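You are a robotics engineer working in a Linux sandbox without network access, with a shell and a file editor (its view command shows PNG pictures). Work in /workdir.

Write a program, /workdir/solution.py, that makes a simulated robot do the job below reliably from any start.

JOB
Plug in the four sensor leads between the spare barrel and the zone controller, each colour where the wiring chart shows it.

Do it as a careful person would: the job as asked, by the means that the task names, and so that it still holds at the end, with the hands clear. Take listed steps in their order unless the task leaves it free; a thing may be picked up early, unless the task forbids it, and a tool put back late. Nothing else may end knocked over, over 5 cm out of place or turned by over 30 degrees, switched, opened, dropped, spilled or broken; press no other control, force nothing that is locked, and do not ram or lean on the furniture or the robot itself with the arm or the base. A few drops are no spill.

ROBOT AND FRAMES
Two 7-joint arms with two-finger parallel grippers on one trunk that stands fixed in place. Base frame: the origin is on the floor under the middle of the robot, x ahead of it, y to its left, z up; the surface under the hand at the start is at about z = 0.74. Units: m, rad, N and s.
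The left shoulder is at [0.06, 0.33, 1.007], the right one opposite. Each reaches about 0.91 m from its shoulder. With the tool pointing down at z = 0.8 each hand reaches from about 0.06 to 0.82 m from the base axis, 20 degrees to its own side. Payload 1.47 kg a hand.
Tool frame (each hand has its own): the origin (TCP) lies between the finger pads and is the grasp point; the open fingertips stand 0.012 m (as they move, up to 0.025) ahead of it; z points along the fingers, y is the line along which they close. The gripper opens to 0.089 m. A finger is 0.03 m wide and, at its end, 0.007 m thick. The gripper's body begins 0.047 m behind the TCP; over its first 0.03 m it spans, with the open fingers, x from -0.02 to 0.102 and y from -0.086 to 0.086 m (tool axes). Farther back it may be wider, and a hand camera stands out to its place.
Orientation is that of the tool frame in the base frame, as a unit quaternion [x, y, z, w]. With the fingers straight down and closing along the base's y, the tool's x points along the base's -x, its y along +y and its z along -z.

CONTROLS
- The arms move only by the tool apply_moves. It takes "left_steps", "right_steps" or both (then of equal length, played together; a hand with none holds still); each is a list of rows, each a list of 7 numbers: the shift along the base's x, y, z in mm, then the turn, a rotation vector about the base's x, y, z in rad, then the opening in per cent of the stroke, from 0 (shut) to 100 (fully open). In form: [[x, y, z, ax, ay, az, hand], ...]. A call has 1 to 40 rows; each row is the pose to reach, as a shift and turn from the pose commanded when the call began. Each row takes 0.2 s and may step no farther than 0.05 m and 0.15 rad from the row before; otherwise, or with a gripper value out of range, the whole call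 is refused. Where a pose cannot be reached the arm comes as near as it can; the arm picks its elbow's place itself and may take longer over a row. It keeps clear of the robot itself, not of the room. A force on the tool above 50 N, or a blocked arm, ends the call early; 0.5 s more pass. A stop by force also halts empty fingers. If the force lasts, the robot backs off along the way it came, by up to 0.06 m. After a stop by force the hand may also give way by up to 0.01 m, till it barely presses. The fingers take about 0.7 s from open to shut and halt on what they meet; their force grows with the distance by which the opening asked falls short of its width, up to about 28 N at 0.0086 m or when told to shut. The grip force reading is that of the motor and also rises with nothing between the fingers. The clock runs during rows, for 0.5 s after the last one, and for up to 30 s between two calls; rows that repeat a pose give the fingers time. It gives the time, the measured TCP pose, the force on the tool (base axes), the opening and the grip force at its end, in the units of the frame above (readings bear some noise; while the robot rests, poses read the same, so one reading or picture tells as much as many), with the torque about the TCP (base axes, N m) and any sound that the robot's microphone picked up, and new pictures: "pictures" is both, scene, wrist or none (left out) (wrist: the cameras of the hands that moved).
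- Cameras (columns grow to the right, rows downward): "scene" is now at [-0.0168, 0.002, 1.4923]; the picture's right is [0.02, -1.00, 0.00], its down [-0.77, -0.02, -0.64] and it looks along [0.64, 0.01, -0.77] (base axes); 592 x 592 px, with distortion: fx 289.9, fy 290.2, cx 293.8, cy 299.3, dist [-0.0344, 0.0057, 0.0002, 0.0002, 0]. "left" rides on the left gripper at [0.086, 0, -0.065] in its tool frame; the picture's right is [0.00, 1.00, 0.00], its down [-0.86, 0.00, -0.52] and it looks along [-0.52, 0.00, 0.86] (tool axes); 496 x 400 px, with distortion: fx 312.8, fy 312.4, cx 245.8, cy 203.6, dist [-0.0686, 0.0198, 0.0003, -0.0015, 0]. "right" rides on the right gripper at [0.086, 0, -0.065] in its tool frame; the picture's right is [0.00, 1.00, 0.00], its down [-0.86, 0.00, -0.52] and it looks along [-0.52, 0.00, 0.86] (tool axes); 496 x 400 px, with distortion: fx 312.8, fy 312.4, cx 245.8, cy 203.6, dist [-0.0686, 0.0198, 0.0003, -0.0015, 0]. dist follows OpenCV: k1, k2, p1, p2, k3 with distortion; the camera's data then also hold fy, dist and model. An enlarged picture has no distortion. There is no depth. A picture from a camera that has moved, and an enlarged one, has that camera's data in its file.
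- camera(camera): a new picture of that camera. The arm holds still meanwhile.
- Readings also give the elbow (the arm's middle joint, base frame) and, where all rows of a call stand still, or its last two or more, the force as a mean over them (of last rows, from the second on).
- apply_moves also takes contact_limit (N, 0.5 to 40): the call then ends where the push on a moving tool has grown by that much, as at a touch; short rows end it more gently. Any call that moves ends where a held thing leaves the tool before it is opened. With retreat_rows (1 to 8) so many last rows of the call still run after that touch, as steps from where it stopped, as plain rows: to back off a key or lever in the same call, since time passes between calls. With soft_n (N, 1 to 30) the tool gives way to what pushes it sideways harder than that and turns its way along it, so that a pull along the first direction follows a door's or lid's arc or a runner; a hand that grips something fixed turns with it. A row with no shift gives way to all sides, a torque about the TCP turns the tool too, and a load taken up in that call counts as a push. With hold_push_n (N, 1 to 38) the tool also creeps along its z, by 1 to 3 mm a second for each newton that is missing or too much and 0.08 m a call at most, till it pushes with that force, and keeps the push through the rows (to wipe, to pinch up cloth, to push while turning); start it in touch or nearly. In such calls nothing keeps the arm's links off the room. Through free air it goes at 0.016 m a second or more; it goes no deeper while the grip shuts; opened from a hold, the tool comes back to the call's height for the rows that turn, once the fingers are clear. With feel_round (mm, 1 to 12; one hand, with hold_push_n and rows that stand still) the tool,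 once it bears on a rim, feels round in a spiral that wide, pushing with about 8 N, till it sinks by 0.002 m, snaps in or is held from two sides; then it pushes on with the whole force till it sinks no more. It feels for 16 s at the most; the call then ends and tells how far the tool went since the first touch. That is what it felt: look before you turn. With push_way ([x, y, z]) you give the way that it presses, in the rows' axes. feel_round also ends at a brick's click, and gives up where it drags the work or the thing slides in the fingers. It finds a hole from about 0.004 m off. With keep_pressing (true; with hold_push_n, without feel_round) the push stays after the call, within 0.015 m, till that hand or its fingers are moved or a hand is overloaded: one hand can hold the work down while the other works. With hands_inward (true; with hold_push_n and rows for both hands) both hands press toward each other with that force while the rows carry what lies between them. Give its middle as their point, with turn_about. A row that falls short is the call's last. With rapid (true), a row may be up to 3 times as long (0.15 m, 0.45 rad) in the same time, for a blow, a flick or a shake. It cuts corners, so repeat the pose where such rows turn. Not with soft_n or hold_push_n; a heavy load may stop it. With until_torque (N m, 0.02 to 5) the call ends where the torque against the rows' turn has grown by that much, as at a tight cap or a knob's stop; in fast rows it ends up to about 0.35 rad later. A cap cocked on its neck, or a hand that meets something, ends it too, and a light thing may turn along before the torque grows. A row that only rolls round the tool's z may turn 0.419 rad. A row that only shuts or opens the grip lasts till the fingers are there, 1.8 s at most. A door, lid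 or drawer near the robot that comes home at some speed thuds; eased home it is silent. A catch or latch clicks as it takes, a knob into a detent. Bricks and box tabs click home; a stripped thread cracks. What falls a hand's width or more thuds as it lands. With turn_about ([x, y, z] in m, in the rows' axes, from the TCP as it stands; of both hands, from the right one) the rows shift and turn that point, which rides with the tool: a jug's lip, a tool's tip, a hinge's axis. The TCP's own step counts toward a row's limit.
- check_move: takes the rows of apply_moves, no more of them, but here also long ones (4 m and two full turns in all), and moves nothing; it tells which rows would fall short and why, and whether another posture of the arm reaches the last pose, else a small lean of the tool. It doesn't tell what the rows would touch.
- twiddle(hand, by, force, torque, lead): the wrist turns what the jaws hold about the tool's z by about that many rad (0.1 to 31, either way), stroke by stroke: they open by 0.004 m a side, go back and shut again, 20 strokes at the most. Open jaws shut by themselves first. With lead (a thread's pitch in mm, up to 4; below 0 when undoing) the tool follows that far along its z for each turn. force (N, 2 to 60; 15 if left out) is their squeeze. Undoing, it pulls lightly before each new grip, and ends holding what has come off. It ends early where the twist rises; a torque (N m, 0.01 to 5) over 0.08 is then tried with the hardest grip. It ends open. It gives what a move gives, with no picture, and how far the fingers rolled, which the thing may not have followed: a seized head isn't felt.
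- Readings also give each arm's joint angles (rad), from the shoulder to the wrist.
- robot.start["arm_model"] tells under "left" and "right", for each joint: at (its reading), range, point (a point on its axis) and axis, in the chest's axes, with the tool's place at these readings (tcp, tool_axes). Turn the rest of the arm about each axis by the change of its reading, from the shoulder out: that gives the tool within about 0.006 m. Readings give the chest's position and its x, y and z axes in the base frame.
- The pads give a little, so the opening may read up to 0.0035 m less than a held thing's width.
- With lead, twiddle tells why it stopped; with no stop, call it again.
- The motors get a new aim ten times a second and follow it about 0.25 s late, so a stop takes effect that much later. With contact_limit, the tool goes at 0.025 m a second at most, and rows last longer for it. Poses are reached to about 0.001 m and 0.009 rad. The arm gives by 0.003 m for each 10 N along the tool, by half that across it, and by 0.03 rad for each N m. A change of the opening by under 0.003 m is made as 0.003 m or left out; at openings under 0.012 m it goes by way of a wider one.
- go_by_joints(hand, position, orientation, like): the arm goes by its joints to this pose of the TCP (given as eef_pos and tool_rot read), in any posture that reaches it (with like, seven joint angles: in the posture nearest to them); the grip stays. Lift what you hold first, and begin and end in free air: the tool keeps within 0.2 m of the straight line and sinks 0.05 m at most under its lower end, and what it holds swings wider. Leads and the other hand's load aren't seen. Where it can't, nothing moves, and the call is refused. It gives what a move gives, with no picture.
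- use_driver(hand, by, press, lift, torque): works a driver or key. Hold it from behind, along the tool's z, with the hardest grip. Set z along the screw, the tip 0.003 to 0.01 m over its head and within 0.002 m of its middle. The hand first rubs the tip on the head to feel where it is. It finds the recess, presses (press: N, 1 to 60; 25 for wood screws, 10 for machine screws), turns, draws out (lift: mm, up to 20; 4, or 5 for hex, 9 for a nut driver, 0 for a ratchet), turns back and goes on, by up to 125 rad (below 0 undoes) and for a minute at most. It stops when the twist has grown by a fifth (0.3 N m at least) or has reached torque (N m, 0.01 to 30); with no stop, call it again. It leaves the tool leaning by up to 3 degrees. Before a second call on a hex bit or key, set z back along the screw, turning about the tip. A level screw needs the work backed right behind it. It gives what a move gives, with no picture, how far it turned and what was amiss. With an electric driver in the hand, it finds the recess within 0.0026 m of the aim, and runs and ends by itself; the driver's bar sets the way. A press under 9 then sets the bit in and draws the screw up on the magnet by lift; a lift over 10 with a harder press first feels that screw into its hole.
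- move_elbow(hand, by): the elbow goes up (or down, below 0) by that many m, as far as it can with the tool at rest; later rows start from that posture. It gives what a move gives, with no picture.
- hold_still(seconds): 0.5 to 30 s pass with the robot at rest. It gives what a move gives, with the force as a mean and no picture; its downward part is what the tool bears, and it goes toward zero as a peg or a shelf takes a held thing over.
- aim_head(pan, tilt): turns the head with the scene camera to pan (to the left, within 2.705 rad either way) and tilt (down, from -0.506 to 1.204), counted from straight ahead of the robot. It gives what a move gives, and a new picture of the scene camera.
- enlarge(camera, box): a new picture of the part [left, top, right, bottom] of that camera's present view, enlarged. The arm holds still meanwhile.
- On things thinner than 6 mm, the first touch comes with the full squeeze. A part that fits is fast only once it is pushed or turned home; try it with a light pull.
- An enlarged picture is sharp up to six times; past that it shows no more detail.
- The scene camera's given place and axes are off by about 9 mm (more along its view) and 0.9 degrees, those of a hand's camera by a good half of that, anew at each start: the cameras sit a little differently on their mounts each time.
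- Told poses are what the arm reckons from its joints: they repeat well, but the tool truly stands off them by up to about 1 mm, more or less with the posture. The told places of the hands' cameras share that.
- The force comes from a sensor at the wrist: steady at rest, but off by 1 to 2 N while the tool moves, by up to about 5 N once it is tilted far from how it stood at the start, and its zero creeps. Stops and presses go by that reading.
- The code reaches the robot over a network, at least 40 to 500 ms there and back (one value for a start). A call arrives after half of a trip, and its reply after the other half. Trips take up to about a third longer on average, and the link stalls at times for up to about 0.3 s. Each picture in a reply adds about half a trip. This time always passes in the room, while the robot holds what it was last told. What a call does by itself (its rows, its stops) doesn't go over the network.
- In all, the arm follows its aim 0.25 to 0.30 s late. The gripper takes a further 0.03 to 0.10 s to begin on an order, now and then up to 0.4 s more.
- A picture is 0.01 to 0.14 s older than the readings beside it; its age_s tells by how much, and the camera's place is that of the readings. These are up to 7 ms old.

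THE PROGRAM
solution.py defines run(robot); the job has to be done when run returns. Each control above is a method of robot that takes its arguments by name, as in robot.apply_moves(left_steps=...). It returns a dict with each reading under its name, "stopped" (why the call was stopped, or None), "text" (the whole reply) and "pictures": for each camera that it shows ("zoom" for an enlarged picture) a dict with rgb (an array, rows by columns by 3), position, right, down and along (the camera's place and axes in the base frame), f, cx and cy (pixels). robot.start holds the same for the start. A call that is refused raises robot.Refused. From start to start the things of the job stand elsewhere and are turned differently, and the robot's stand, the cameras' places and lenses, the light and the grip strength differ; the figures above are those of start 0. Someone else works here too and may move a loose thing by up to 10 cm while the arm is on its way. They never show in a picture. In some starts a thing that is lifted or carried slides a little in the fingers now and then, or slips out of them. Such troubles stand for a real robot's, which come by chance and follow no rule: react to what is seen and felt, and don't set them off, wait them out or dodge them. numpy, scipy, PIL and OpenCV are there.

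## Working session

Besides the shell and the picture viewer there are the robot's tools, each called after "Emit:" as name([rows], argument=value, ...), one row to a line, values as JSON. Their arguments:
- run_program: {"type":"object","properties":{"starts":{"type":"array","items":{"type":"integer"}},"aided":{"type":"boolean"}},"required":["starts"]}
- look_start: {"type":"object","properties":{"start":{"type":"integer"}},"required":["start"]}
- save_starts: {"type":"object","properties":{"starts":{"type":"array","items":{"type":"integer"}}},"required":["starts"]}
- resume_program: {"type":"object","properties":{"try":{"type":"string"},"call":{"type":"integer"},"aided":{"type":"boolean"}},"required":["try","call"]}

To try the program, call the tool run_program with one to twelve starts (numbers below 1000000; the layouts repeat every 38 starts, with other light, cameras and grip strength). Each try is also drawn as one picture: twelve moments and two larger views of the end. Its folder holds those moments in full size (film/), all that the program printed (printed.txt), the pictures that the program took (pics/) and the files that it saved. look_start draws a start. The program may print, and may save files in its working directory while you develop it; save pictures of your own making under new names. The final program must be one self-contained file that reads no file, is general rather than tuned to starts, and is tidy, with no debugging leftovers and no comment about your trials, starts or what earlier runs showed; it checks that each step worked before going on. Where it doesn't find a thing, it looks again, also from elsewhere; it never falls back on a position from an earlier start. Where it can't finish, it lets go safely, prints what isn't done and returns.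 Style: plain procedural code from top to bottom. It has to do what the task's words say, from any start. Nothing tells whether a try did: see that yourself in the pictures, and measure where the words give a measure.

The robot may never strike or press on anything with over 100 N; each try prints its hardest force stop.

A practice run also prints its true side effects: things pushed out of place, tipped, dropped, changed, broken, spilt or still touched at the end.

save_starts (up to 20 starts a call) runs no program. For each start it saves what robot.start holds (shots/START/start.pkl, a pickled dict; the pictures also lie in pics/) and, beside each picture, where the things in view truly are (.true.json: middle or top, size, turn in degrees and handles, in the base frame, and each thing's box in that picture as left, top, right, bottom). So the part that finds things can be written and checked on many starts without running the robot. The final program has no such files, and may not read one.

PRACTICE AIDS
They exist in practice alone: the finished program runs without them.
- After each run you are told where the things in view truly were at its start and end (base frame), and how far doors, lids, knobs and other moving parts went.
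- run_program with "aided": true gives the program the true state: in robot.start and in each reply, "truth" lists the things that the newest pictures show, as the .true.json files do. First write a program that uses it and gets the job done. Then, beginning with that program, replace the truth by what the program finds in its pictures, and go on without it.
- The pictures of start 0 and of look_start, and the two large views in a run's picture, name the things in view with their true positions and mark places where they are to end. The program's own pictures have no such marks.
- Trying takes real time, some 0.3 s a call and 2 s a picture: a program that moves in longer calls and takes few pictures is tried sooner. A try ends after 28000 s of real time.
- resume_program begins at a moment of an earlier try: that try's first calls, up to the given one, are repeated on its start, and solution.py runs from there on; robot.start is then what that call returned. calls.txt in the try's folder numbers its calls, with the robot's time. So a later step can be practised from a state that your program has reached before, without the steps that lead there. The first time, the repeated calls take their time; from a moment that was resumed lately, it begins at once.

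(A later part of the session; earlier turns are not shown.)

```bash
cd /workdir; cat src/p6_act.py
```

```text
# ---------------------------------------------------------------- taking, laying down and plugging in
# A grasp is the pose [x, y, yaw] of the TCP, on a "plug" or on a "cable". Its yaw counts the wrist's full turns.

LEAN = {"plug": 6.0, "cable": 0.0}                             # keeps the gripper's body off the controller
GRIP_Z = {"plug": BENCH_Z + 0.027, "cable": BENCH_Z + 0.0255}  # fingertips just clear of the bench
WIDTHS = {"plug": (0.0105, 0.015), "cable": (0.0008, 0.006)}   # openings that mean it is held
BESIDE = {"plug": 13, "cable": 8}                              # from here to 20 mm aside the fingers need room
GRIP_BACK = 0.012                  # from the middle of a plug's body back to the TCP
CORD_BACK = 0.025                  # and back to where its cable begins
PIN_TIP = 0.039                    # from the TCP to the tip of the pin
HOVER_Z = BENCH_Z + 0.11
GAP = 25                           # opening for taking and letting go, per cent
HAND_OUTLINE = np.array([[x, side * y, 0] for side in (1, -1) for x, y in
                         ((0.027, 0.02), (0.02, 0.062), (-0.03, 0.062), (-0.07, 0.05), (-0.11, 0.035))])
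plugged = set()                    # (colour, hand) for each plug that is home
setbacks = []                      # (hand, pose) for each grasp that led to nothing
landings = []                      # (colour, place) for each time that a lead was laid anew


def shifted(poses, ahead):
    """Poses moved along their headings."""
    turn = np.radians(poses[..., 2])
    return poses + np.stack([ahead * np.cos(turn), ahead * np.sin(turn), 0 * turn], -1)


def bearing(start, end):
    return np.degrees(np.arctan2(end[..., 1] - start[..., 1], end[..., 0] - start[..., 0]))


def distance(start, end):
    return np.linalg.norm(end[..., :2] - start[..., :2], axis=-1)


def shoulder(hand):
    return np.array([0.06, 0.33 * SIDE[hand]])


def wrist_cost(hand, poses):
    """Nothing where the wrist turns freely to each pose's yaw, a little where the elbow has to help, else infinite."""
    turn = abs(poses[..., 2] - bearing(shoulder(hand), poses) - 172.0 * SIDE[hand])
    return np.where(turn < 198, 0.003 * np.maximum(turn - 175, 0), np.inf)


def reach_left(hand, poses):
    """How far each pose is from the ends of the arm's reach."""
    return np.minimum(0.68 - distance(shoulder(hand), shifted(poses, -0.02)), distance(shoulder(hand), poses) - 0.25)


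def leeway(hand, poses):
    """How far the hand, down at the bench at each pose, stays from the fixtures and from the ends of its reach."""
    least = reach_left(hand, poses)
    for fixture, pose in fixtures.items():
        ahead, left = in_frame(place(HAND_OUTLINE, poses), pose)
        least = np.minimum(least, np.maximum(-0.003 - ahead, abs(left) - HALF_WIDTH[fixture] - 0.04).min(-1))
    return least


def arm_gap(left, right):
    """How far apart the grippers and forearms are, seen from above, with the two hands at these poses."""
    lines = []
    for hand, poses in zip(SIDE, (left, right)):
        to_shoulder = np.concatenate([poses[..., :2], bearing(poses, shoulder(hand))[..., None]], -1)
        lines.append(np.stack([shifted(poses, -0.055)] + [shifted(to_shoulder, 0.06 * k) for k in range(5)], -2))
    return distance(lines[0][..., None, :], lines[1][..., None, :, :]).min((-1, -2))


def hindrance(bench, hand, part, poses, spare=0.0):
    """A cost for each grasp: the share of the fingers' room that is taken; infinite where the hand doesn't fit."""
    aside = np.linspace(BESIDE[part], 20, 5)
    taken = layer_at(bench, bench["taken"], patch(range(-15, 19, 3), np.r_[aside, -aside]), poses)
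    return np.where(leeway(hand, poses) > spare, taken, np.inf)


def holds(hand, part):
    return arms[hand]["grip"] == 0 and WIDTHS[part][0] < latest[hand + "_opening"] < WIDTHS[part][1]


def carry(robot, hand, position, yaw=None):
    """A move that ends if the hand meets something or the lead catches."""
    return move(robot, hand, position, yaw, step=0.02, contact_limit=6)


def lower(robot, hand, spot, height):
    """Brings the fingers gently down to the bench. Tells whether they got there."""
    if carry(robot, hand, [*spot[:2], height + 0.016]):
        move(robot, hand, [*spot[:2], height], step=0.002, settle=1, contact_limit=3)
    return latest[hand + "_eef_pos"][2] < height + 0.003


def let_go(robot, hand):
    """Opens the fingers a little and lifts the hand straight off."""
    move(robot, hand, grip=GAP)
    move(robot, hand, [*arms[hand]["pose"][:2], max(HOVER_Z, arms[hand]["pose"][2] + 0.04)], step=0.015)


def look_closely(robot, hand, colour, part, grasp):
    """Hovers over a grasp and finds it anew with the hand's camera. Gives the grasp as seen, or None.
    A plug is sought farther afield if the other hand has lifted its mate, which may have dragged it along."""
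    mate = {other: arms[other]["pose"][[0, 1, 3]] for other in SIDE if holds(other, "plug")}
    within, turned = (0.12, 100) if mate else (0.03, 45)
    for _ in range(4):
        if not move(robot, hand, [*grasp[:2], HOVER_Z], grasp[2], LEAN[part], GAP, settle=3):
            return None
        bench = bench_map([hand_view(robot, hand)], grasp[:2] - within - 0.06, grasp[:2] + within + 0.06)
        if part == "plug":
            seen = shifted(find_plugs(bench, colour), -GRIP_BACK)
        else:
            seen = np.concatenate([find_cable(bench, colour) + [0, 0, flip] for flip in (0, 180)])
        off, turn = distance(grasp, seen), wrap(seen[:, 2] - grasp[2])
        seen[:, 2] = grasp[2] + turn
        taken = hindrance(bench, hand, part, seen)
        able = (off < within) & (abs(turn) < turned) & (taken < 0.15)
        if mate:
            able &= arm_gap(**mate, **{hand: seen}) > 0.135
        if not able.any():
            return None
        best = np.where(able, off + abs(turn) / 2000 + 0.5 * taken, np.inf).argmin()
        grasp = seen[best]
        if off[best] < 0.012 and abs(turn[best]) < 12:
            break
    return grasp if move(robot, hand, [*grasp[:2], HOVER_Z], grasp[2]) else None


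def take(robot, hand, colour, part, grasp):
    """Grips a lead's plug or cable and lifts it a little. Tells whether that worked."""
    seen = look_closely(robot, hand, colour, part, grasp)
    if seen is not None:
        if lower(robot, hand, seen, GRIP_Z[part]):
            move(robot, hand, grip=0)
            arms[hand].update(taken_at=seen, above_plug=latest[hand + "_eef_pos"][2] - PLUG_Z)
            if holds(hand, part) and carry(robot, hand, [*seen[:2], HOVER_Z]) and holds(hand, part):
                return True
            lower(robot, hand, seen, GRIP_Z[part] + 0.003)
        let_go(robot, hand)
    setbacks.append((hand, grasp))
    return False


def lay_down(robot, hand, part, spot):
    """Lays what the hand holds on the bench, at a pose or as near to it as the hand gets."""
    if holds(hand, part):
        if not (carry(robot, hand, [*arms[hand]["pose"][:2], max(HOVER_Z, arms[hand]["pose"][2])])
                and carry(robot, hand, [*spot[:2], HOVER_Z], spot[2])):
            spot = arms[hand]["pose"]
        lower(robot, hand, spot, GRIP_Z[part] + 0.003)
    let_go(robot, hand)


def lay_anew(robot, colour, hand, grasp, top, release):
    """Lifts a lead by its cable till the loose ends hang free under top, and draws it down to release so that they trail behind."""
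    if not take(robot, hand, colour, "cable", grasp):
        return
    landings.append((colour, top))
    if carry(robot, hand, top, release[2]) and holds(hand, "cable"):
        low = np.r_[release[:2], GRIP_Z["cable"] + 0.04]
        move(robot, hand, top + [0.6, 0.6, 0.4] * (low - top), step=0.012)
        move(robot, hand, low, step=0.012)
        lower(robot, hand, release, GRIP_Z["cable"] + 0.003)
        let_go(robot, hand)
    else:
        lay_down(robot, hand, "cable", arms[hand]["taken_at"])


def rake(robot, colour, hand, spot):
    """Sets the shut fingers down behind a cable that lies too close to a fixture, and draws it forward."""
    setbacks.append((hand, spot))
    if move(robot, hand, [*spot[:2], HOVER_Z], spot[2], 20.0, 0, settle=2) and lower(robot, hand, spot, BENCH_Z + 0.0285):
        carry(robot, hand, [*shifted(spot, -0.065)[:2], latest[hand + "_eef_pos"][2] + 0.0007])
    move(robot, hand, [*arms[hand]["pose"][:2], HOVER_Z], step=0.015)
    move(robot, hand, grip=GAP)


def force_on(hand):
    return np.array(latest[hand + "_contact_force"], float)


def press(robot, hand, touch, way, rest):
    """Pushes the held plug ahead in small steps and gives way to side forces, so that the pin doesn't jam.
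    Tells whether it snapped in; gives up where the pin bears on the rim or the push gets too hard."""
    since_snap = int("snap" in latest["text"])
    for _ in range(30):
        force = force_on(hand) - rest
        push, depth = -force @ way, (latest[hand + "_eef_pos"] - touch) @ way
        if since_snap > 2 or push > (10 if depth < 0.004 and not since_snap else 30) or depth > 0.025:
            break
        if not move(robot, hand, arms[hand]["pose"][:3] + 0.002 * way + 0.0003 * (force + push * way), settle=2, pushing=True):
            break
        since_snap += bool(since_snap) or "snap" in latest["text"]
    move(robot, hand, latest[hand + "_eef_pos"], step=0.005, settle=1, pushing=True)
    return since_snap > 0


def seated_pose(colour, hand):
    """Pose of a lead's plug when it is home in the fixture that this hand serves."""
    fixture = FIXTURES[hand]
    pose = fixtures[fixture]
    return shifted(np.r_[place(socket_points(fixture), pose)[station["wiring"][colour][fixture], :2], pose[2]], -0.013)


def before_socket(colour, hand, back, rise=0.0):
    """Pose of the hand when the pin of its plug is so far before its socket, and so far above it."""
    x, y, heading = shifted(seated_pose(colour, hand), 0.013 - PIN_TIP - back)
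    return np.array([x, y, SOCKET_Z[FIXTURES[hand]] + arms[hand]["above_plug"] + rise, heading, LEAN["plug"]])


def carry_plugs(robot, goals):
    return move_hands(robot, goals, step=0.02, contact_limit=6) and all(holds(hand, "plug") for hand in goals)


def bring_to_sockets(robot, colour, hands):
    """Carries the held plugs to just before their sockets. Two hands first part sideways, then finish turning."""
    middle = np.mean([before_socket(colour, hand, 0.11) for hand in hands], 0)
    clear = {hand: np.array([middle[0], middle[1] + 0.15 * SIDE[hand] * (len(hands) - 1), HOVER_Z, *middle[3:]]) for hand in hands}
    legs = [{hand: arms[hand]["pose"] + [0.2, 1, 1, 0.35, 1] * (clear[hand] - arms[hand]["pose"]) for hand in hands}, clear]
    legs += [{hand: before_socket(colour, hand, back, rise) for hand in hands} for back, rise in ((0.04, 0.03), (0.018, 0.0))]
    return all(carry_plugs(robot, goals) for goals in legs)


def plug_in(robot, colour, hand):
    """Pushes the held plug home, feeling for the hole if need be. Tells whether it went home; it is still held then."""
    pose = before_socket(colour, hand, 0.0)
    touch, way = pose[:3], unit(pose[3])
    for radius in (0, 5, 9):
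        move(robot, hand, touch - 0.012 * way, *pose[3:], step=0.003, settle=3)
        if not holds(hand, "plug"):
            return False
        rest = force_on(hand)
        move(robot, hand, touch + 0.003 * way, step=0.0015, settle=2, contact_limit=3, pushing=True)
        touch = touch + min((latest[hand + "_eef_pos"] - touch) @ way, 0) * way
        if radius:
            latest.update(robot.apply_moves(**{hand + "_steps": [[0.0] * 7] * 2}, hold_push_n=9, feel_round=radius, push_way=way.tolist()))
            take_readings(hand)
        if press(robot, hand, touch, way, rest):
            return True
    move(robot, hand, touch - 0.02 * way, *pose[3:], step=0.003)
    return False


def plug_held(robot, colour, hands, going=True):
    """Plugs in what the hands hold before the sockets; what doesn't go in is laid back on the bench."""
    for hand in hands:
        going = going and plug_in(robot, colour, hand)
        if going:
            plugged.add((colour, hand))
            let_go(robot, hand)
        else:
            x, y, _, yaw, _ = arms[hand]["pose"]
            lay_down(robot, hand, "plug", [fixtures["controller"][0] - 0.17, y, yaw])


def connect(robot, colour, grasps, wait):
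    """Takes a lead's loose plugs, one in each hand, and plugs them in. The first hand waits aside for the second."""
    first, *rest = grasps
    if not take(robot, first, colour, "plug", grasps[first]):
        return
    for second in rest:
        if not (carry_plugs(robot, {first: np.r_[wait[:2], arms[first]["pose"][2:]]}) and take(robot, second, colour, "plug", grasps[second])):
            park(robot, [second])
            lay_down(robot, first, "plug", arms[first]["taken_at"])
            return
    plug_held(robot, colour, grasps, bring_to_sockets(robot, colour, grasps))


def press_again(robot, colour, hand):
    """Grips a plug that stands in its socket without having snapped in, and plugs it in afresh."""
    arms[hand].update(grip=GAP, above_plug=GRIP_Z["plug"] - PLUG_Z)
    pose = before_socket(colour, hand, -0.005)
    if move_hands(robot, {hand: pose + [0, 0, 0.08, 0, 0]}) and carry(robot, hand, pose[:3]):
        move(robot, hand, grip=0)
    plug_held(robot, colour, [hand], holds(hand, "plug"))
```

```bash
cd /workdir; cat src/p7_plan.py src/dev_a.py src/dev_c.py
```

```text
# ---------------------------------------------------------------- deciding what to do next
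# Costs are in metres of travel, or what is taken to be as bad. A plan is (cost, action, its arguments).

CABLE_LENGTH = 0.50
NO_PLAN = (np.inf, None, ())
MOST_STEPS = 24
tries = collections.Counter()      # how often each action has been done on each lead


def in_socket(view, colour, hand):
    """Whether a plug stands out from this socket in the head camera's picture."""
    points = patch((-12, -9, -6), (-11, -3, 0, 3, 11)) + [0, 0, SOCKET_Z[FIXTURES[hand]] - PLUG_Z]
    pixels = project(view, place(points, grid(seated_pose(colour, hand), (0, 0.004, 0), (1, 0.001, 1))))
    shades = np.stack([sample(np.log(view["rgb"][..., c] + 10.0), pixels) for c in range(3)], -1).reshape(-1, 3, 5, 3).mean(1)
    return (shades[:, 1:4, None] - shades[:, None, [0, 4]]).max(-1).min((1, 2)).max() > 0.3


def survey(robot):
    """Takes the hands out of the way, maps the bench with the head camera and sees which sockets hold a plug."""
    park(robot)
    face = max(pose[0] for pose in fixtures.values())
    low, high = (station["edge"] - 0.03, fixtures["controller"][1] - 0.30), (face + 0.05, fixtures["barrel"][1] + 0.33)
    middle = (low[1] + high[1]) / 2
    views = {hand: head_zoom(robot, head["wide"], [[x, y, z] for x, z in ((low[0], PLUG_Z), (high[0], PLUG_Z + 0.03)) for y in ys])
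             for hand, ys in (("right", (low[1], middle + 0.01)), ("left", (middle - 0.01, high[1])))}
    return bench_map(views.values(), low, high), {(colour, hand) for colour in COLOURS for hand in SIDE if in_socket(views[hand], colour, hand)}


def loose_ends(colour):
    return [hand for hand in SIDE if (colour, hand) not in plugged]


def under_span(colour, points):
    """Which points of the bench a lead will hang over once it is plugged in."""
    left, right = [seated_pose(colour, hand) for hand in SIDE]
    depth = 0.085 + (CABLE_LENGTH - distance(left, right)) / 2
    return (points[..., 0] > left[0] - depth) & (points[..., 1] < left[1]) & (points[..., 1] > right[1])


def grasp_cost(bench, hand, part, poses):
    cost = 4 * np.maximum(hindrance(bench, hand, part, poses, 0.003) - 0.01, 0) + wrist_cost(hand, poses)
    for tried_hand, tried in setbacks:
        cost = cost + 0.05 * (tried_hand == hand) * (distance(tried, poses) < 0.02) * (abs(tried[2] - poses[..., 2]) < 30)
    return cost


def loop_cost(left, right):
    """A cost if the cable ends in a loop when the hands turn its plugs from these poses toward the sockets."""
    chord = bearing(left, right)
    turning = wrap(chord - left[..., 2] - 180) + wrap(right[..., 2] - chord)
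    return 0.6 * (abs(turning + left[..., 2] - right[..., 2] - 180) > 180)


def plan_waiting(first, grasps):
    """Where the first hand best waits with its plug while the second takes the other: (cost, spot)."""
    grasp, other = grasps[first], next(grasps[hand] for hand in grasps if hand != first)
    spots = grid(grasp, (0.26, 0.26, 0), (0.01, 0.01, 1))
    ahead, left = in_frame(spots, grasp)
    able = ((reach_left(first, spots) > 0.02) & (arm_gap(**{**grasps, first: spots}) > 0.16) & (distance(spots, other) < 0.36)
            & (spots[:, 0] > station["edge"] + 0.01) & (spots[:, 0] < fixtures["controller"][0] - 0.05))
    cost = np.where(able, wrist_cost(first, spots) + 0.3 * distance(grasp, spots) + 0.8 * np.maximum(ahead, 0)
                    + 0.3 * np.maximum(-ahead - 0.08, 0) + 2 * np.maximum(left * np.sign(in_frame(other, grasp)[1]), 0), np.inf)
    return cost.min(), spots[cost.argmin()]


def plan_connecting(bench, colour, plugs):
    """The best way to take each loose plug of a lead with the hand that plugs it in."""
    hands, plans = loose_ends(colour), [NO_PLAN]
    for chosen in itertools.permutations(shifted(plugs, -GRIP_BACK), len(hands)):
        for turns in itertools.product((-720, -360, 0, 360, 720), repeat=len(hands)):
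            grasps = {hand: grasp + [0, 0, turn] for hand, grasp, turn in zip(hands, chosen, turns)}
            cost = (sum(3 * grasp_cost(bench, hand, "plug", grasp) for hand, grasp in grasps.items())
                    + loop_cost(*[grasps.get(hand, seated_pose(colour, hand)) for hand in SIDE]))
            for first in hands if cost < np.inf else ():
                waiting, spot = plan_waiting(first, grasps) if len(hands) == 2 else (0, None)
                plans.append((cost + waiting, connect, (colour, {first: grasps[first], **grasps}, spot)))
    return min(plans, key=lambda plan: plan[0])


def room_map(bench, colour, earlier):
    """For each cell, how far it is to the nearest thing other than this lead, or to where the earlier leads will hang."""
    own = cv2.dilate(np.uint8(bench[colour] > 0.25), disc(7)) > 0
    taken = np.any([bench["other"]] + [(bench[other] > 0.4) & ~own for other in COLOURS if other != colour]
                   + [under_span(other, bench["points"]) for other in earlier], 0)
    return cv2.distanceTransform(1 - cv2.morphologyEx(np.uint8(taken), cv2.MORPH_OPEN, disc(3)), cv2.DIST_L2, 3) * CELL


def landing_cost(bench, room, hands, spots):
    """What speaks against a plug coming to lie at each of these poses, for these hands to take."""
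    clear = sample(room, cells(bench, place(patch((-150, -110, -70, -35, -10, 15), (0,)), spots)))
    cost = (6 * np.maximum(0.045 - clear[:, 3:].min(-1), 0) + 1.5 * np.maximum(0.015 - clear[:, :3], 0).sum(-1)
            + 4 * np.maximum(station["edge"] + 0.06 - spots[:, 0], 0))
    return cost + sum(6 * np.maximum(0.03 - leeway(hand, spots), 0) for hand in hands)


def plan_laying(bench, colour, plugs, earlier):
    """The best way to lift a lead by its cable and lay it so that its loose plugs can be taken.
    A loose lead is lifted by its middle, one with an end plugged in close behind its other plug."""
    hands, cable, plans = loose_ends(colour), find_cable(bench, colour), [NO_PLAN]
    anchors = np.array([seated_pose(colour, hand) for hand in SIDE if hand not in hands]).reshape(-1, 3)
    if len(cable) < 5:
        return NO_PLAN
    if len(plugs):
        lengths = trace(cable, shifted(plugs, -CORD_BACK))
    elif len(anchors):
        lengths = CABLE_LENGTH - trace(cable, shifted(anchors, -CORD_BACK))
    else:
        lengths = CABLE_LENGTH / 2 - distance(np.median(cable, 0), cable)
    room = room_map(bench, colour, earlier)
    unsuited = np.where(lengths > 0.02, abs(lengths - (0.03 if len(anchors) else CABLE_LENGTH / 2)), np.inf)
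    for hand, flip in itertools.product(SIDE, range(-540, 541, 180)):
        costs = unsuited + grasp_cost(bench, hand, "cable", cable + [0, 0, flip])
        if costs.min() > 1:
            continue
        grasp, length = cable[costs.argmin()] + [0, 0, flip], min(lengths[costs.argmin()], 0.3)
        near = distance(grasp, cable) < 0.08
        if len(anchors):
            trail = 180 * (np.sum(in_frame(cable[near], grasp)[0] * (length - lengths[near])) < 0)
            ends, hanging = [(length + CORD_BACK, 0)], length
        else:
            trail, hanging = 90 * np.sign(in_frame(cable[near].mean(0), grasp)[1]), CABLE_LENGTH - min(length, 0.25)
            ends = [(along - 0.01, aside) for along in (length, hanging) for aside in (-0.042, 0.042)]
        releases = grid(grasp, (0.3, 0.3, 130), (0.015, 0.015, 10))
        tops = shifted(releases + [0, 0, trail], hanging + 0.05) - [0, 0, trail]
        height = min(hanging + 0.1, 0.38)
        able = ((leeway(hand, releases) > 0.01) & (releases[:, 0] > station["edge"] + 0.025) & (reach_left(hand, tops) > 0.04)
                & (releases[:, 1] > fixtures["controller"][1] - 0.18) & (releases[:, 1] < fixtures["barrel"][1] + 0.28))
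        for anchor in anchors:
            able &= np.maximum(distance(anchor, releases), np.hypot(distance(anchor, tops), height - 0.05)) < CABLE_LENGTH - length - 0.02
        if not able.any():
            continue
        releases, tops = releases[able], tops[able]
        total = (costs.min() + 0.3 * distance(grasp, releases) + abs(releases[:, 2] - grasp[2]) / 1000
                 + wrist_cost(hand, releases) + wrist_cost(hand, tops) + 4 * np.maximum(0.03 - sample(room, cells(bench, releases)), 0)
                 + sum(0.15 * (distance(top, tops) < 0.04) for laid, top in landings if laid == colour))
        for along, aside in ends:
            spots = shifted(shifted(releases + [0, 0, trail], along) + [0, 0, 90], aside) - [0, 0, 90]
            total += landing_cost(bench, room, hands, spots) / np.sqrt(len(ends))
            if len(anchors):
                total += np.maximum(abs(wrap(spots[:, 2] - anchors[0, 2] - 40 * SIDE[hands[0]])) - 30, 0) / 300
        best = total.argmin()
        plans.append((0.25 + total[best], lay_anew, (colour, hand, grasp, np.r_[tops[best, :2], BENCH_Z + height], releases[best])))
    return min(plans, key=lambda plan: plan[0])


def plan_raking(bench, colour):
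    """The best place to get a finger behind a cable that runs along the foot of a fixture."""
    cable, plans = find_cable(bench, colour), [NO_PLAN]
    for hand, fixture in FIXTURES.items():
        pose = fixtures[fixture]
        ahead, left = in_frame(cable, pose)
        able = (ahead > -0.075) & (ahead < -0.029) & (abs(left) < HALF_WIDTH[fixture] + 0.08) & (abs(wrap(2 * (cable[:, 2] - pose[2]))) > 100)
        spots = shifted(cable * [1, 1, 0] + [0, 0, pose[2]], np.minimum(0.02, -0.018 - ahead))[able]
        if len(spots):
            cost = (distance(np.median(spots, 0), spots) + layer_at(bench, bench["taken"], patch((-6, -3, 0), (-6, 0, 6)), spots)
                    + sum(0.1 * (distance(tried, spots) < 0.02) for _, tried in setbacks))
            plans.append((0.9 + cost.min() - 0.002 * len(spots), rake, (colour, hand, spots[cost.argmin()])))
    return min(plans, key=lambda plan: plan[0])


def plans_for(bench, colour, plugs, standing):
    """The things that could bring a lead on: plugging it in, laying it or a lead on top of it anew, or raking it out."""
    stuck = [(0.0, press_again, (colour, hand)) for hand in loose_ends(colour) if (colour, hand) in standing]
    above = {other: crossings(bench, other, colour) for other in plugs if other != colour}
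    buried = sum(above.values())
    cost, action, arguments = plan_connecting(bench, colour, plugs[colour])
    plans = stuck + [(cost + 0.8 * bool(buried), action, arguments)]
    if min(plan[0] + 0.2 * tries[plan[1], colour] for plan in plans) > 0.3:
        for lead in [colour] + [other for other in above if above[other]]:
            cost, action, arguments = plan_laying(bench, lead, plugs[lead], [colour] * (lead != colour))
            plans.append((cost + 0.06 * (buried if lead == colour else crossings(bench, colour, lead)), action, arguments))
        plans.append(plan_raking(bench, colour))
    return [(cost + 0.2 * tries[action, arguments[0]], action, arguments) for cost, action, arguments in plans if cost < np.inf]


def next_plan(bench, standing):
    """The best thing to do next. A half plugged lead goes first, and one that would hang over loose leads waits for them."""
    plugs = {colour: find_plugs(bench, colour)[:len(loose_ends(colour))] for colour in COLOURS if loose_ends(colour)}
    cables = {colour: find_cable(bench, colour) for colour in plugs}
    delays = {colour: (len(loose_ends(colour)) == 2) * sum(under_span(colour, plugs[other]).sum() + 0.02 * under_span(colour, cables[other]).sum()
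                                                           for other in plugs if other != colour) for colour in plugs}
    best = NO_PLAN
    for colour in sorted(delays, key=delays.get):
        if delays[colour] < best[0]:
            plans = [(cost + delays[colour], action, arguments) for cost, action, arguments in plans_for(bench, colour, plugs, standing)]
            best = min([best] + plans, key=lambda plan: plan[0])
    return best


def free_hands(robot):
    """Lays down whatever the hands still hold, and parks them."""
    for hand in SIDE:
        take_readings(hand)
        for part in WIDTHS:
            if holds(hand, part):
                lay_down(robot, hand, part, arms[hand]["taken_at"])
    park(robot)


def run(robot):
    latest.update(robot.start)
    head["error"] = np.zeros(6)
    for hand in SIDE:
        arms[hand] = {"pose": np.zeros(5), "grip": 100, "error": np.zeros(6)}
        take_readings(hand)
    if not find_station(robot):
        print("Not done: the barrel, the controller or the wiring chart wasn't found; no lead is plugged in.")
        return
    for step in range(MOST_STEPS + 1):
        bench, standing = survey(robot)
        plugged.intersection_update(standing)
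        _, action, arguments = next_plan(bench, standing)
        if action is None or step == MOST_STEPS:
            break
        tries[action, arguments[0]] += 1
        try:
            action(robot, *arguments)
        except robot.Refused:
            free_hands(robot)
    for colour in COLOURS:
        for hand in loose_ends(colour):
            fixture = FIXTURES[hand]
            print(f"Not done: the {colour} lead isn't plugged into socket {SOCKETS[fixture][station['wiring'][colour][fixture]]} of the {fixture}.")


import pickle, re
MOST_STEPS=15
LOG=open('log.txt','w')
def log(*a): print(*a,file=LOG,flush=True)
def extra(r):
    out=[]
    for l in r['text'].split('\n'):
        if l.startswith(('left_','right_','time','chest','head','left joints','right joints','stops so far')): continue
        out.append('STOP'+l[10:17] if 'changed by as much as was asked' in l else l[:200])
    return out
TRACE=[None]
def ypr(r,h): return (Rotation.from_quat(r[h+'_tool_rot'])*tool_rotation(0,0).inv()).as_euler('ZYX',degrees=True)
class Spy:
    def __init__(s,r): s.r=r; s.start=r.start; s.Refused=r.Refused; s.n=0
    def __getattr__(s,k):
        def f(**a):
            try: r=getattr(s.r,k)(**a)
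            except s.r.Refused as e: log('  REFUSED',k,str(e)[:200]); EV.append('REFUSED'); raise
            s.n+=1; NC[0]=s.n
            if k=='go_by_joints': log('   ',s.n,'by joints',a['hand'],extra(r))
            if k=='apply_moves':
                h='left' if 'left_steps' in a else 'right'; two='+r'+str(r['right_eef_pos'])+str(r['right_opening']) if len([x for x in a if 'steps' in x])>1 else ''; o=' '.join(f'{x[:4]}{v}' for x,v in a.items() if 'steps' not in x and x!='push_way')
                if TRACE[0]:
                    t,w,rest,L=TRACE[0]; d=(np.array(r[h+'_eef_pos'])-t)*1000; F=np.array(r[h+'_contact_force'])-rest
                    L.append((d[0],d[1],d[2],-F[0],'snap' in r['text'],F[1],F[2],*ypr(r,h),*r[h+'_ft_torque']))
                    if r['stopped']: log('   ',s.n,extra(r))
                elif extra(r) or a[h+'_steps'][-1][6]==0 and not o: log('   ',s.n,h[0],o,r[h+'_eef_pos'],' '.join('%.0f'%v for v in ypr(r,h)),'o',r[h+'_opening'],two,*extra(r))
            return r
        return f
SHOTS=[]; NC=[0]; EV=[]; PRESS=[]; MAPS=[]
def shot(b,text,marks=(),lines=()):
    im=np.ascontiguousarray(np.clip(np.exp(b['tint'])*[90,125,160],0,255).astype(np.uint8))
    for p,col in marks:
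        q=cells(b,place(patch((0,35),(0,)),p[:3])).astype(int); cv2.arrowedLine(im,tuple(map(int,q[0])),tuple(map(int,q[1])),col,3)
    for p,q in lines: cv2.line(im,*[tuple(map(int,cells(b,x))) for x in (p,q)],(0,255,255),1)
    im=np.ascontiguousarray(im[::-1,::-1][20:,40:-40]); cv2.putText(im,f'{len(SHOTS)} {text}',(5,im.shape[0]-6),0,.9,(255,255,255),2); SHOTS.append(im)
    H,W=SHOTS[0].shape[:2]; M=np.zeros((H*((len(SHOTS)+3)//4),W*4,3),np.uint8)
    for k,i in enumerate(SHOTS): M[k//4*H:k//4*H+H,k%4*W:k%4*W+W]=i[:H,:W]
    cv2.imwrite('maps.png',cv2.resize(M,None,fx=.45,fy=.45,interpolation=cv2.INTER_AREA)[...,::-1])
def f3(p): return None if p is None else '(%.3f %.3f %.0f)'%tuple(p[:3])
_next=next_plan
def next_plan(bench,standing):
    pickle.dump(dict(fixtures=fixtures,station=station,head=head['error'],errors={h:arms[h]['error'] for h in SIDE},parked={h:arms[h].get('parked') for h in SIDE},plugged=plugged,standing=standing,setbacks=setbacks,landings=landings,tries={(a.__name__,c):n for (a,c),n in tries.items() if a},call=NC[0]),open(f'state{len(SHOTS)}.pkl','wb'))
    P=c,a,A=_next(bench,standing); n=len(SHOTS)
    if a is None: log(n,'call',NC[0],'END',sorted(standing-plugged)); shot(bench,'end'); return P
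    tag=A[0][0]+a.__name__[0].upper(); EV.append(tag)
    if a.__name__=='connect':
        log(n,'call',NC[0],tag,'%.2f'%c,*[h+f3(g) for h,g in A[1].items()],f3(A[2])); shot(bench,tag+' '+list(A[1])[0],[(g,(255,0,255)) for g in A[1].values()]+([] if A[2] is None else [(A[2],(0,255,255))]))
    elif a.__name__=='lay_anew':
        log(n,'call',NC[0],tag,'%.2f'%c,A[1],*map(f3,A[2:])); shot(bench,tag+' '+A[1],[(A[2],(255,0,255)),(A[4],(0,255,255))],[A[3:]])
    else: log(n,'call',NC[0],tag,'%.2f'%c,A[1],*map(f3,A[2:])); shot(bench,tag+' '+A[1],[(p,(255,128,0)) for p in A[2:]])
    return P
def spy_on(name,tag):
    f=globals()[name]
    def g(*a,**k):
        r=f(*a,**k)
        if r is None or r is False: log('  FAILED',name); EV.append(tag)
        return r
    globals()[name]=g
_press=press
def press(robot,hand,touch,way,rest):
    L=[]; TRACE[0]=(touch,way,rest,L); n=NC[0]; r=_press(robot,hand,touch,way,rest); TRACE[0]=None
    log('  press',n,hand[0],r,' '.join('%.0f/%.0f%s'%(x[0],x[3],'*'*x[4]) for x in L),'| yz',*['%.1f,%.1f'%x[1:3] for x in (L[0],L[len(L)//2],L[-1])])
    PRESS.append((n,hand,r,L)); pickle.dump(PRESS,open('press.pkl','wb'))
    if not r: EV.append('x')
    return r
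spy_on('look_closely','(look)'); spy_on('take','(take)'); spy_on('plug_in','(plug)'); spy_on('carry_plugs','(carry)'); spy_on('lower','(low)')
_run=run
def run(robot):
    robot=Spy(robot); _run(robot); log(fixtures,station)
    print(len(plugged),' '.join(EV),latest['time'])
def run(robot):
    latest.update(robot.start)
    for hand in SIDE:
        arms[hand] = {"pose": np.zeros(5), "grip": 100, "error": np.zeros(6)}
        take_readings(hand)
    park(robot)
    for hand,s in SIDE.items():
        for x,y in ((.45,.35),(.62,.3),(.45,.1),(.35,-.1),(.3,.1),(.55,0.0),(.45,-.18),(.25,.2)):
            p=np.array([x,y*s,.92]); az=bearing(shoulder(hand),p); out=[]
            for d,o in ((-1,40),(1,290)):
                move(robot,hand,p,az+o*s,6.0)
                y0=arms[hand]['pose'][3]
                poses=[np.r_[p[:2],.77,y0+d*s*5*k,6] for k in range(0,30)]
                r=robot.check_move(**{hand+'_steps':rows_along(hand,poses)})
                m=re.search(r'row (\d+): (.*?) at',r['text'])
                out.append(('%.0f'%((y0-az)*s+d*5*(int(m[1])-2)),m[2]) if m else r['text'][:80])
            log(hand,x,y,'az %.0f'%az,*out,np.round(latest[hand+'_joint angles'],1))
            park(robot)
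        log(robot.start['arm_model'][hand] if 0 else [j['range'] for j in robot.start['arm_model'][hand]['joints']] if 'joints' in robot.start['arm_model'][hand] else str(robot.start['arm_model'][hand])[:100])
```

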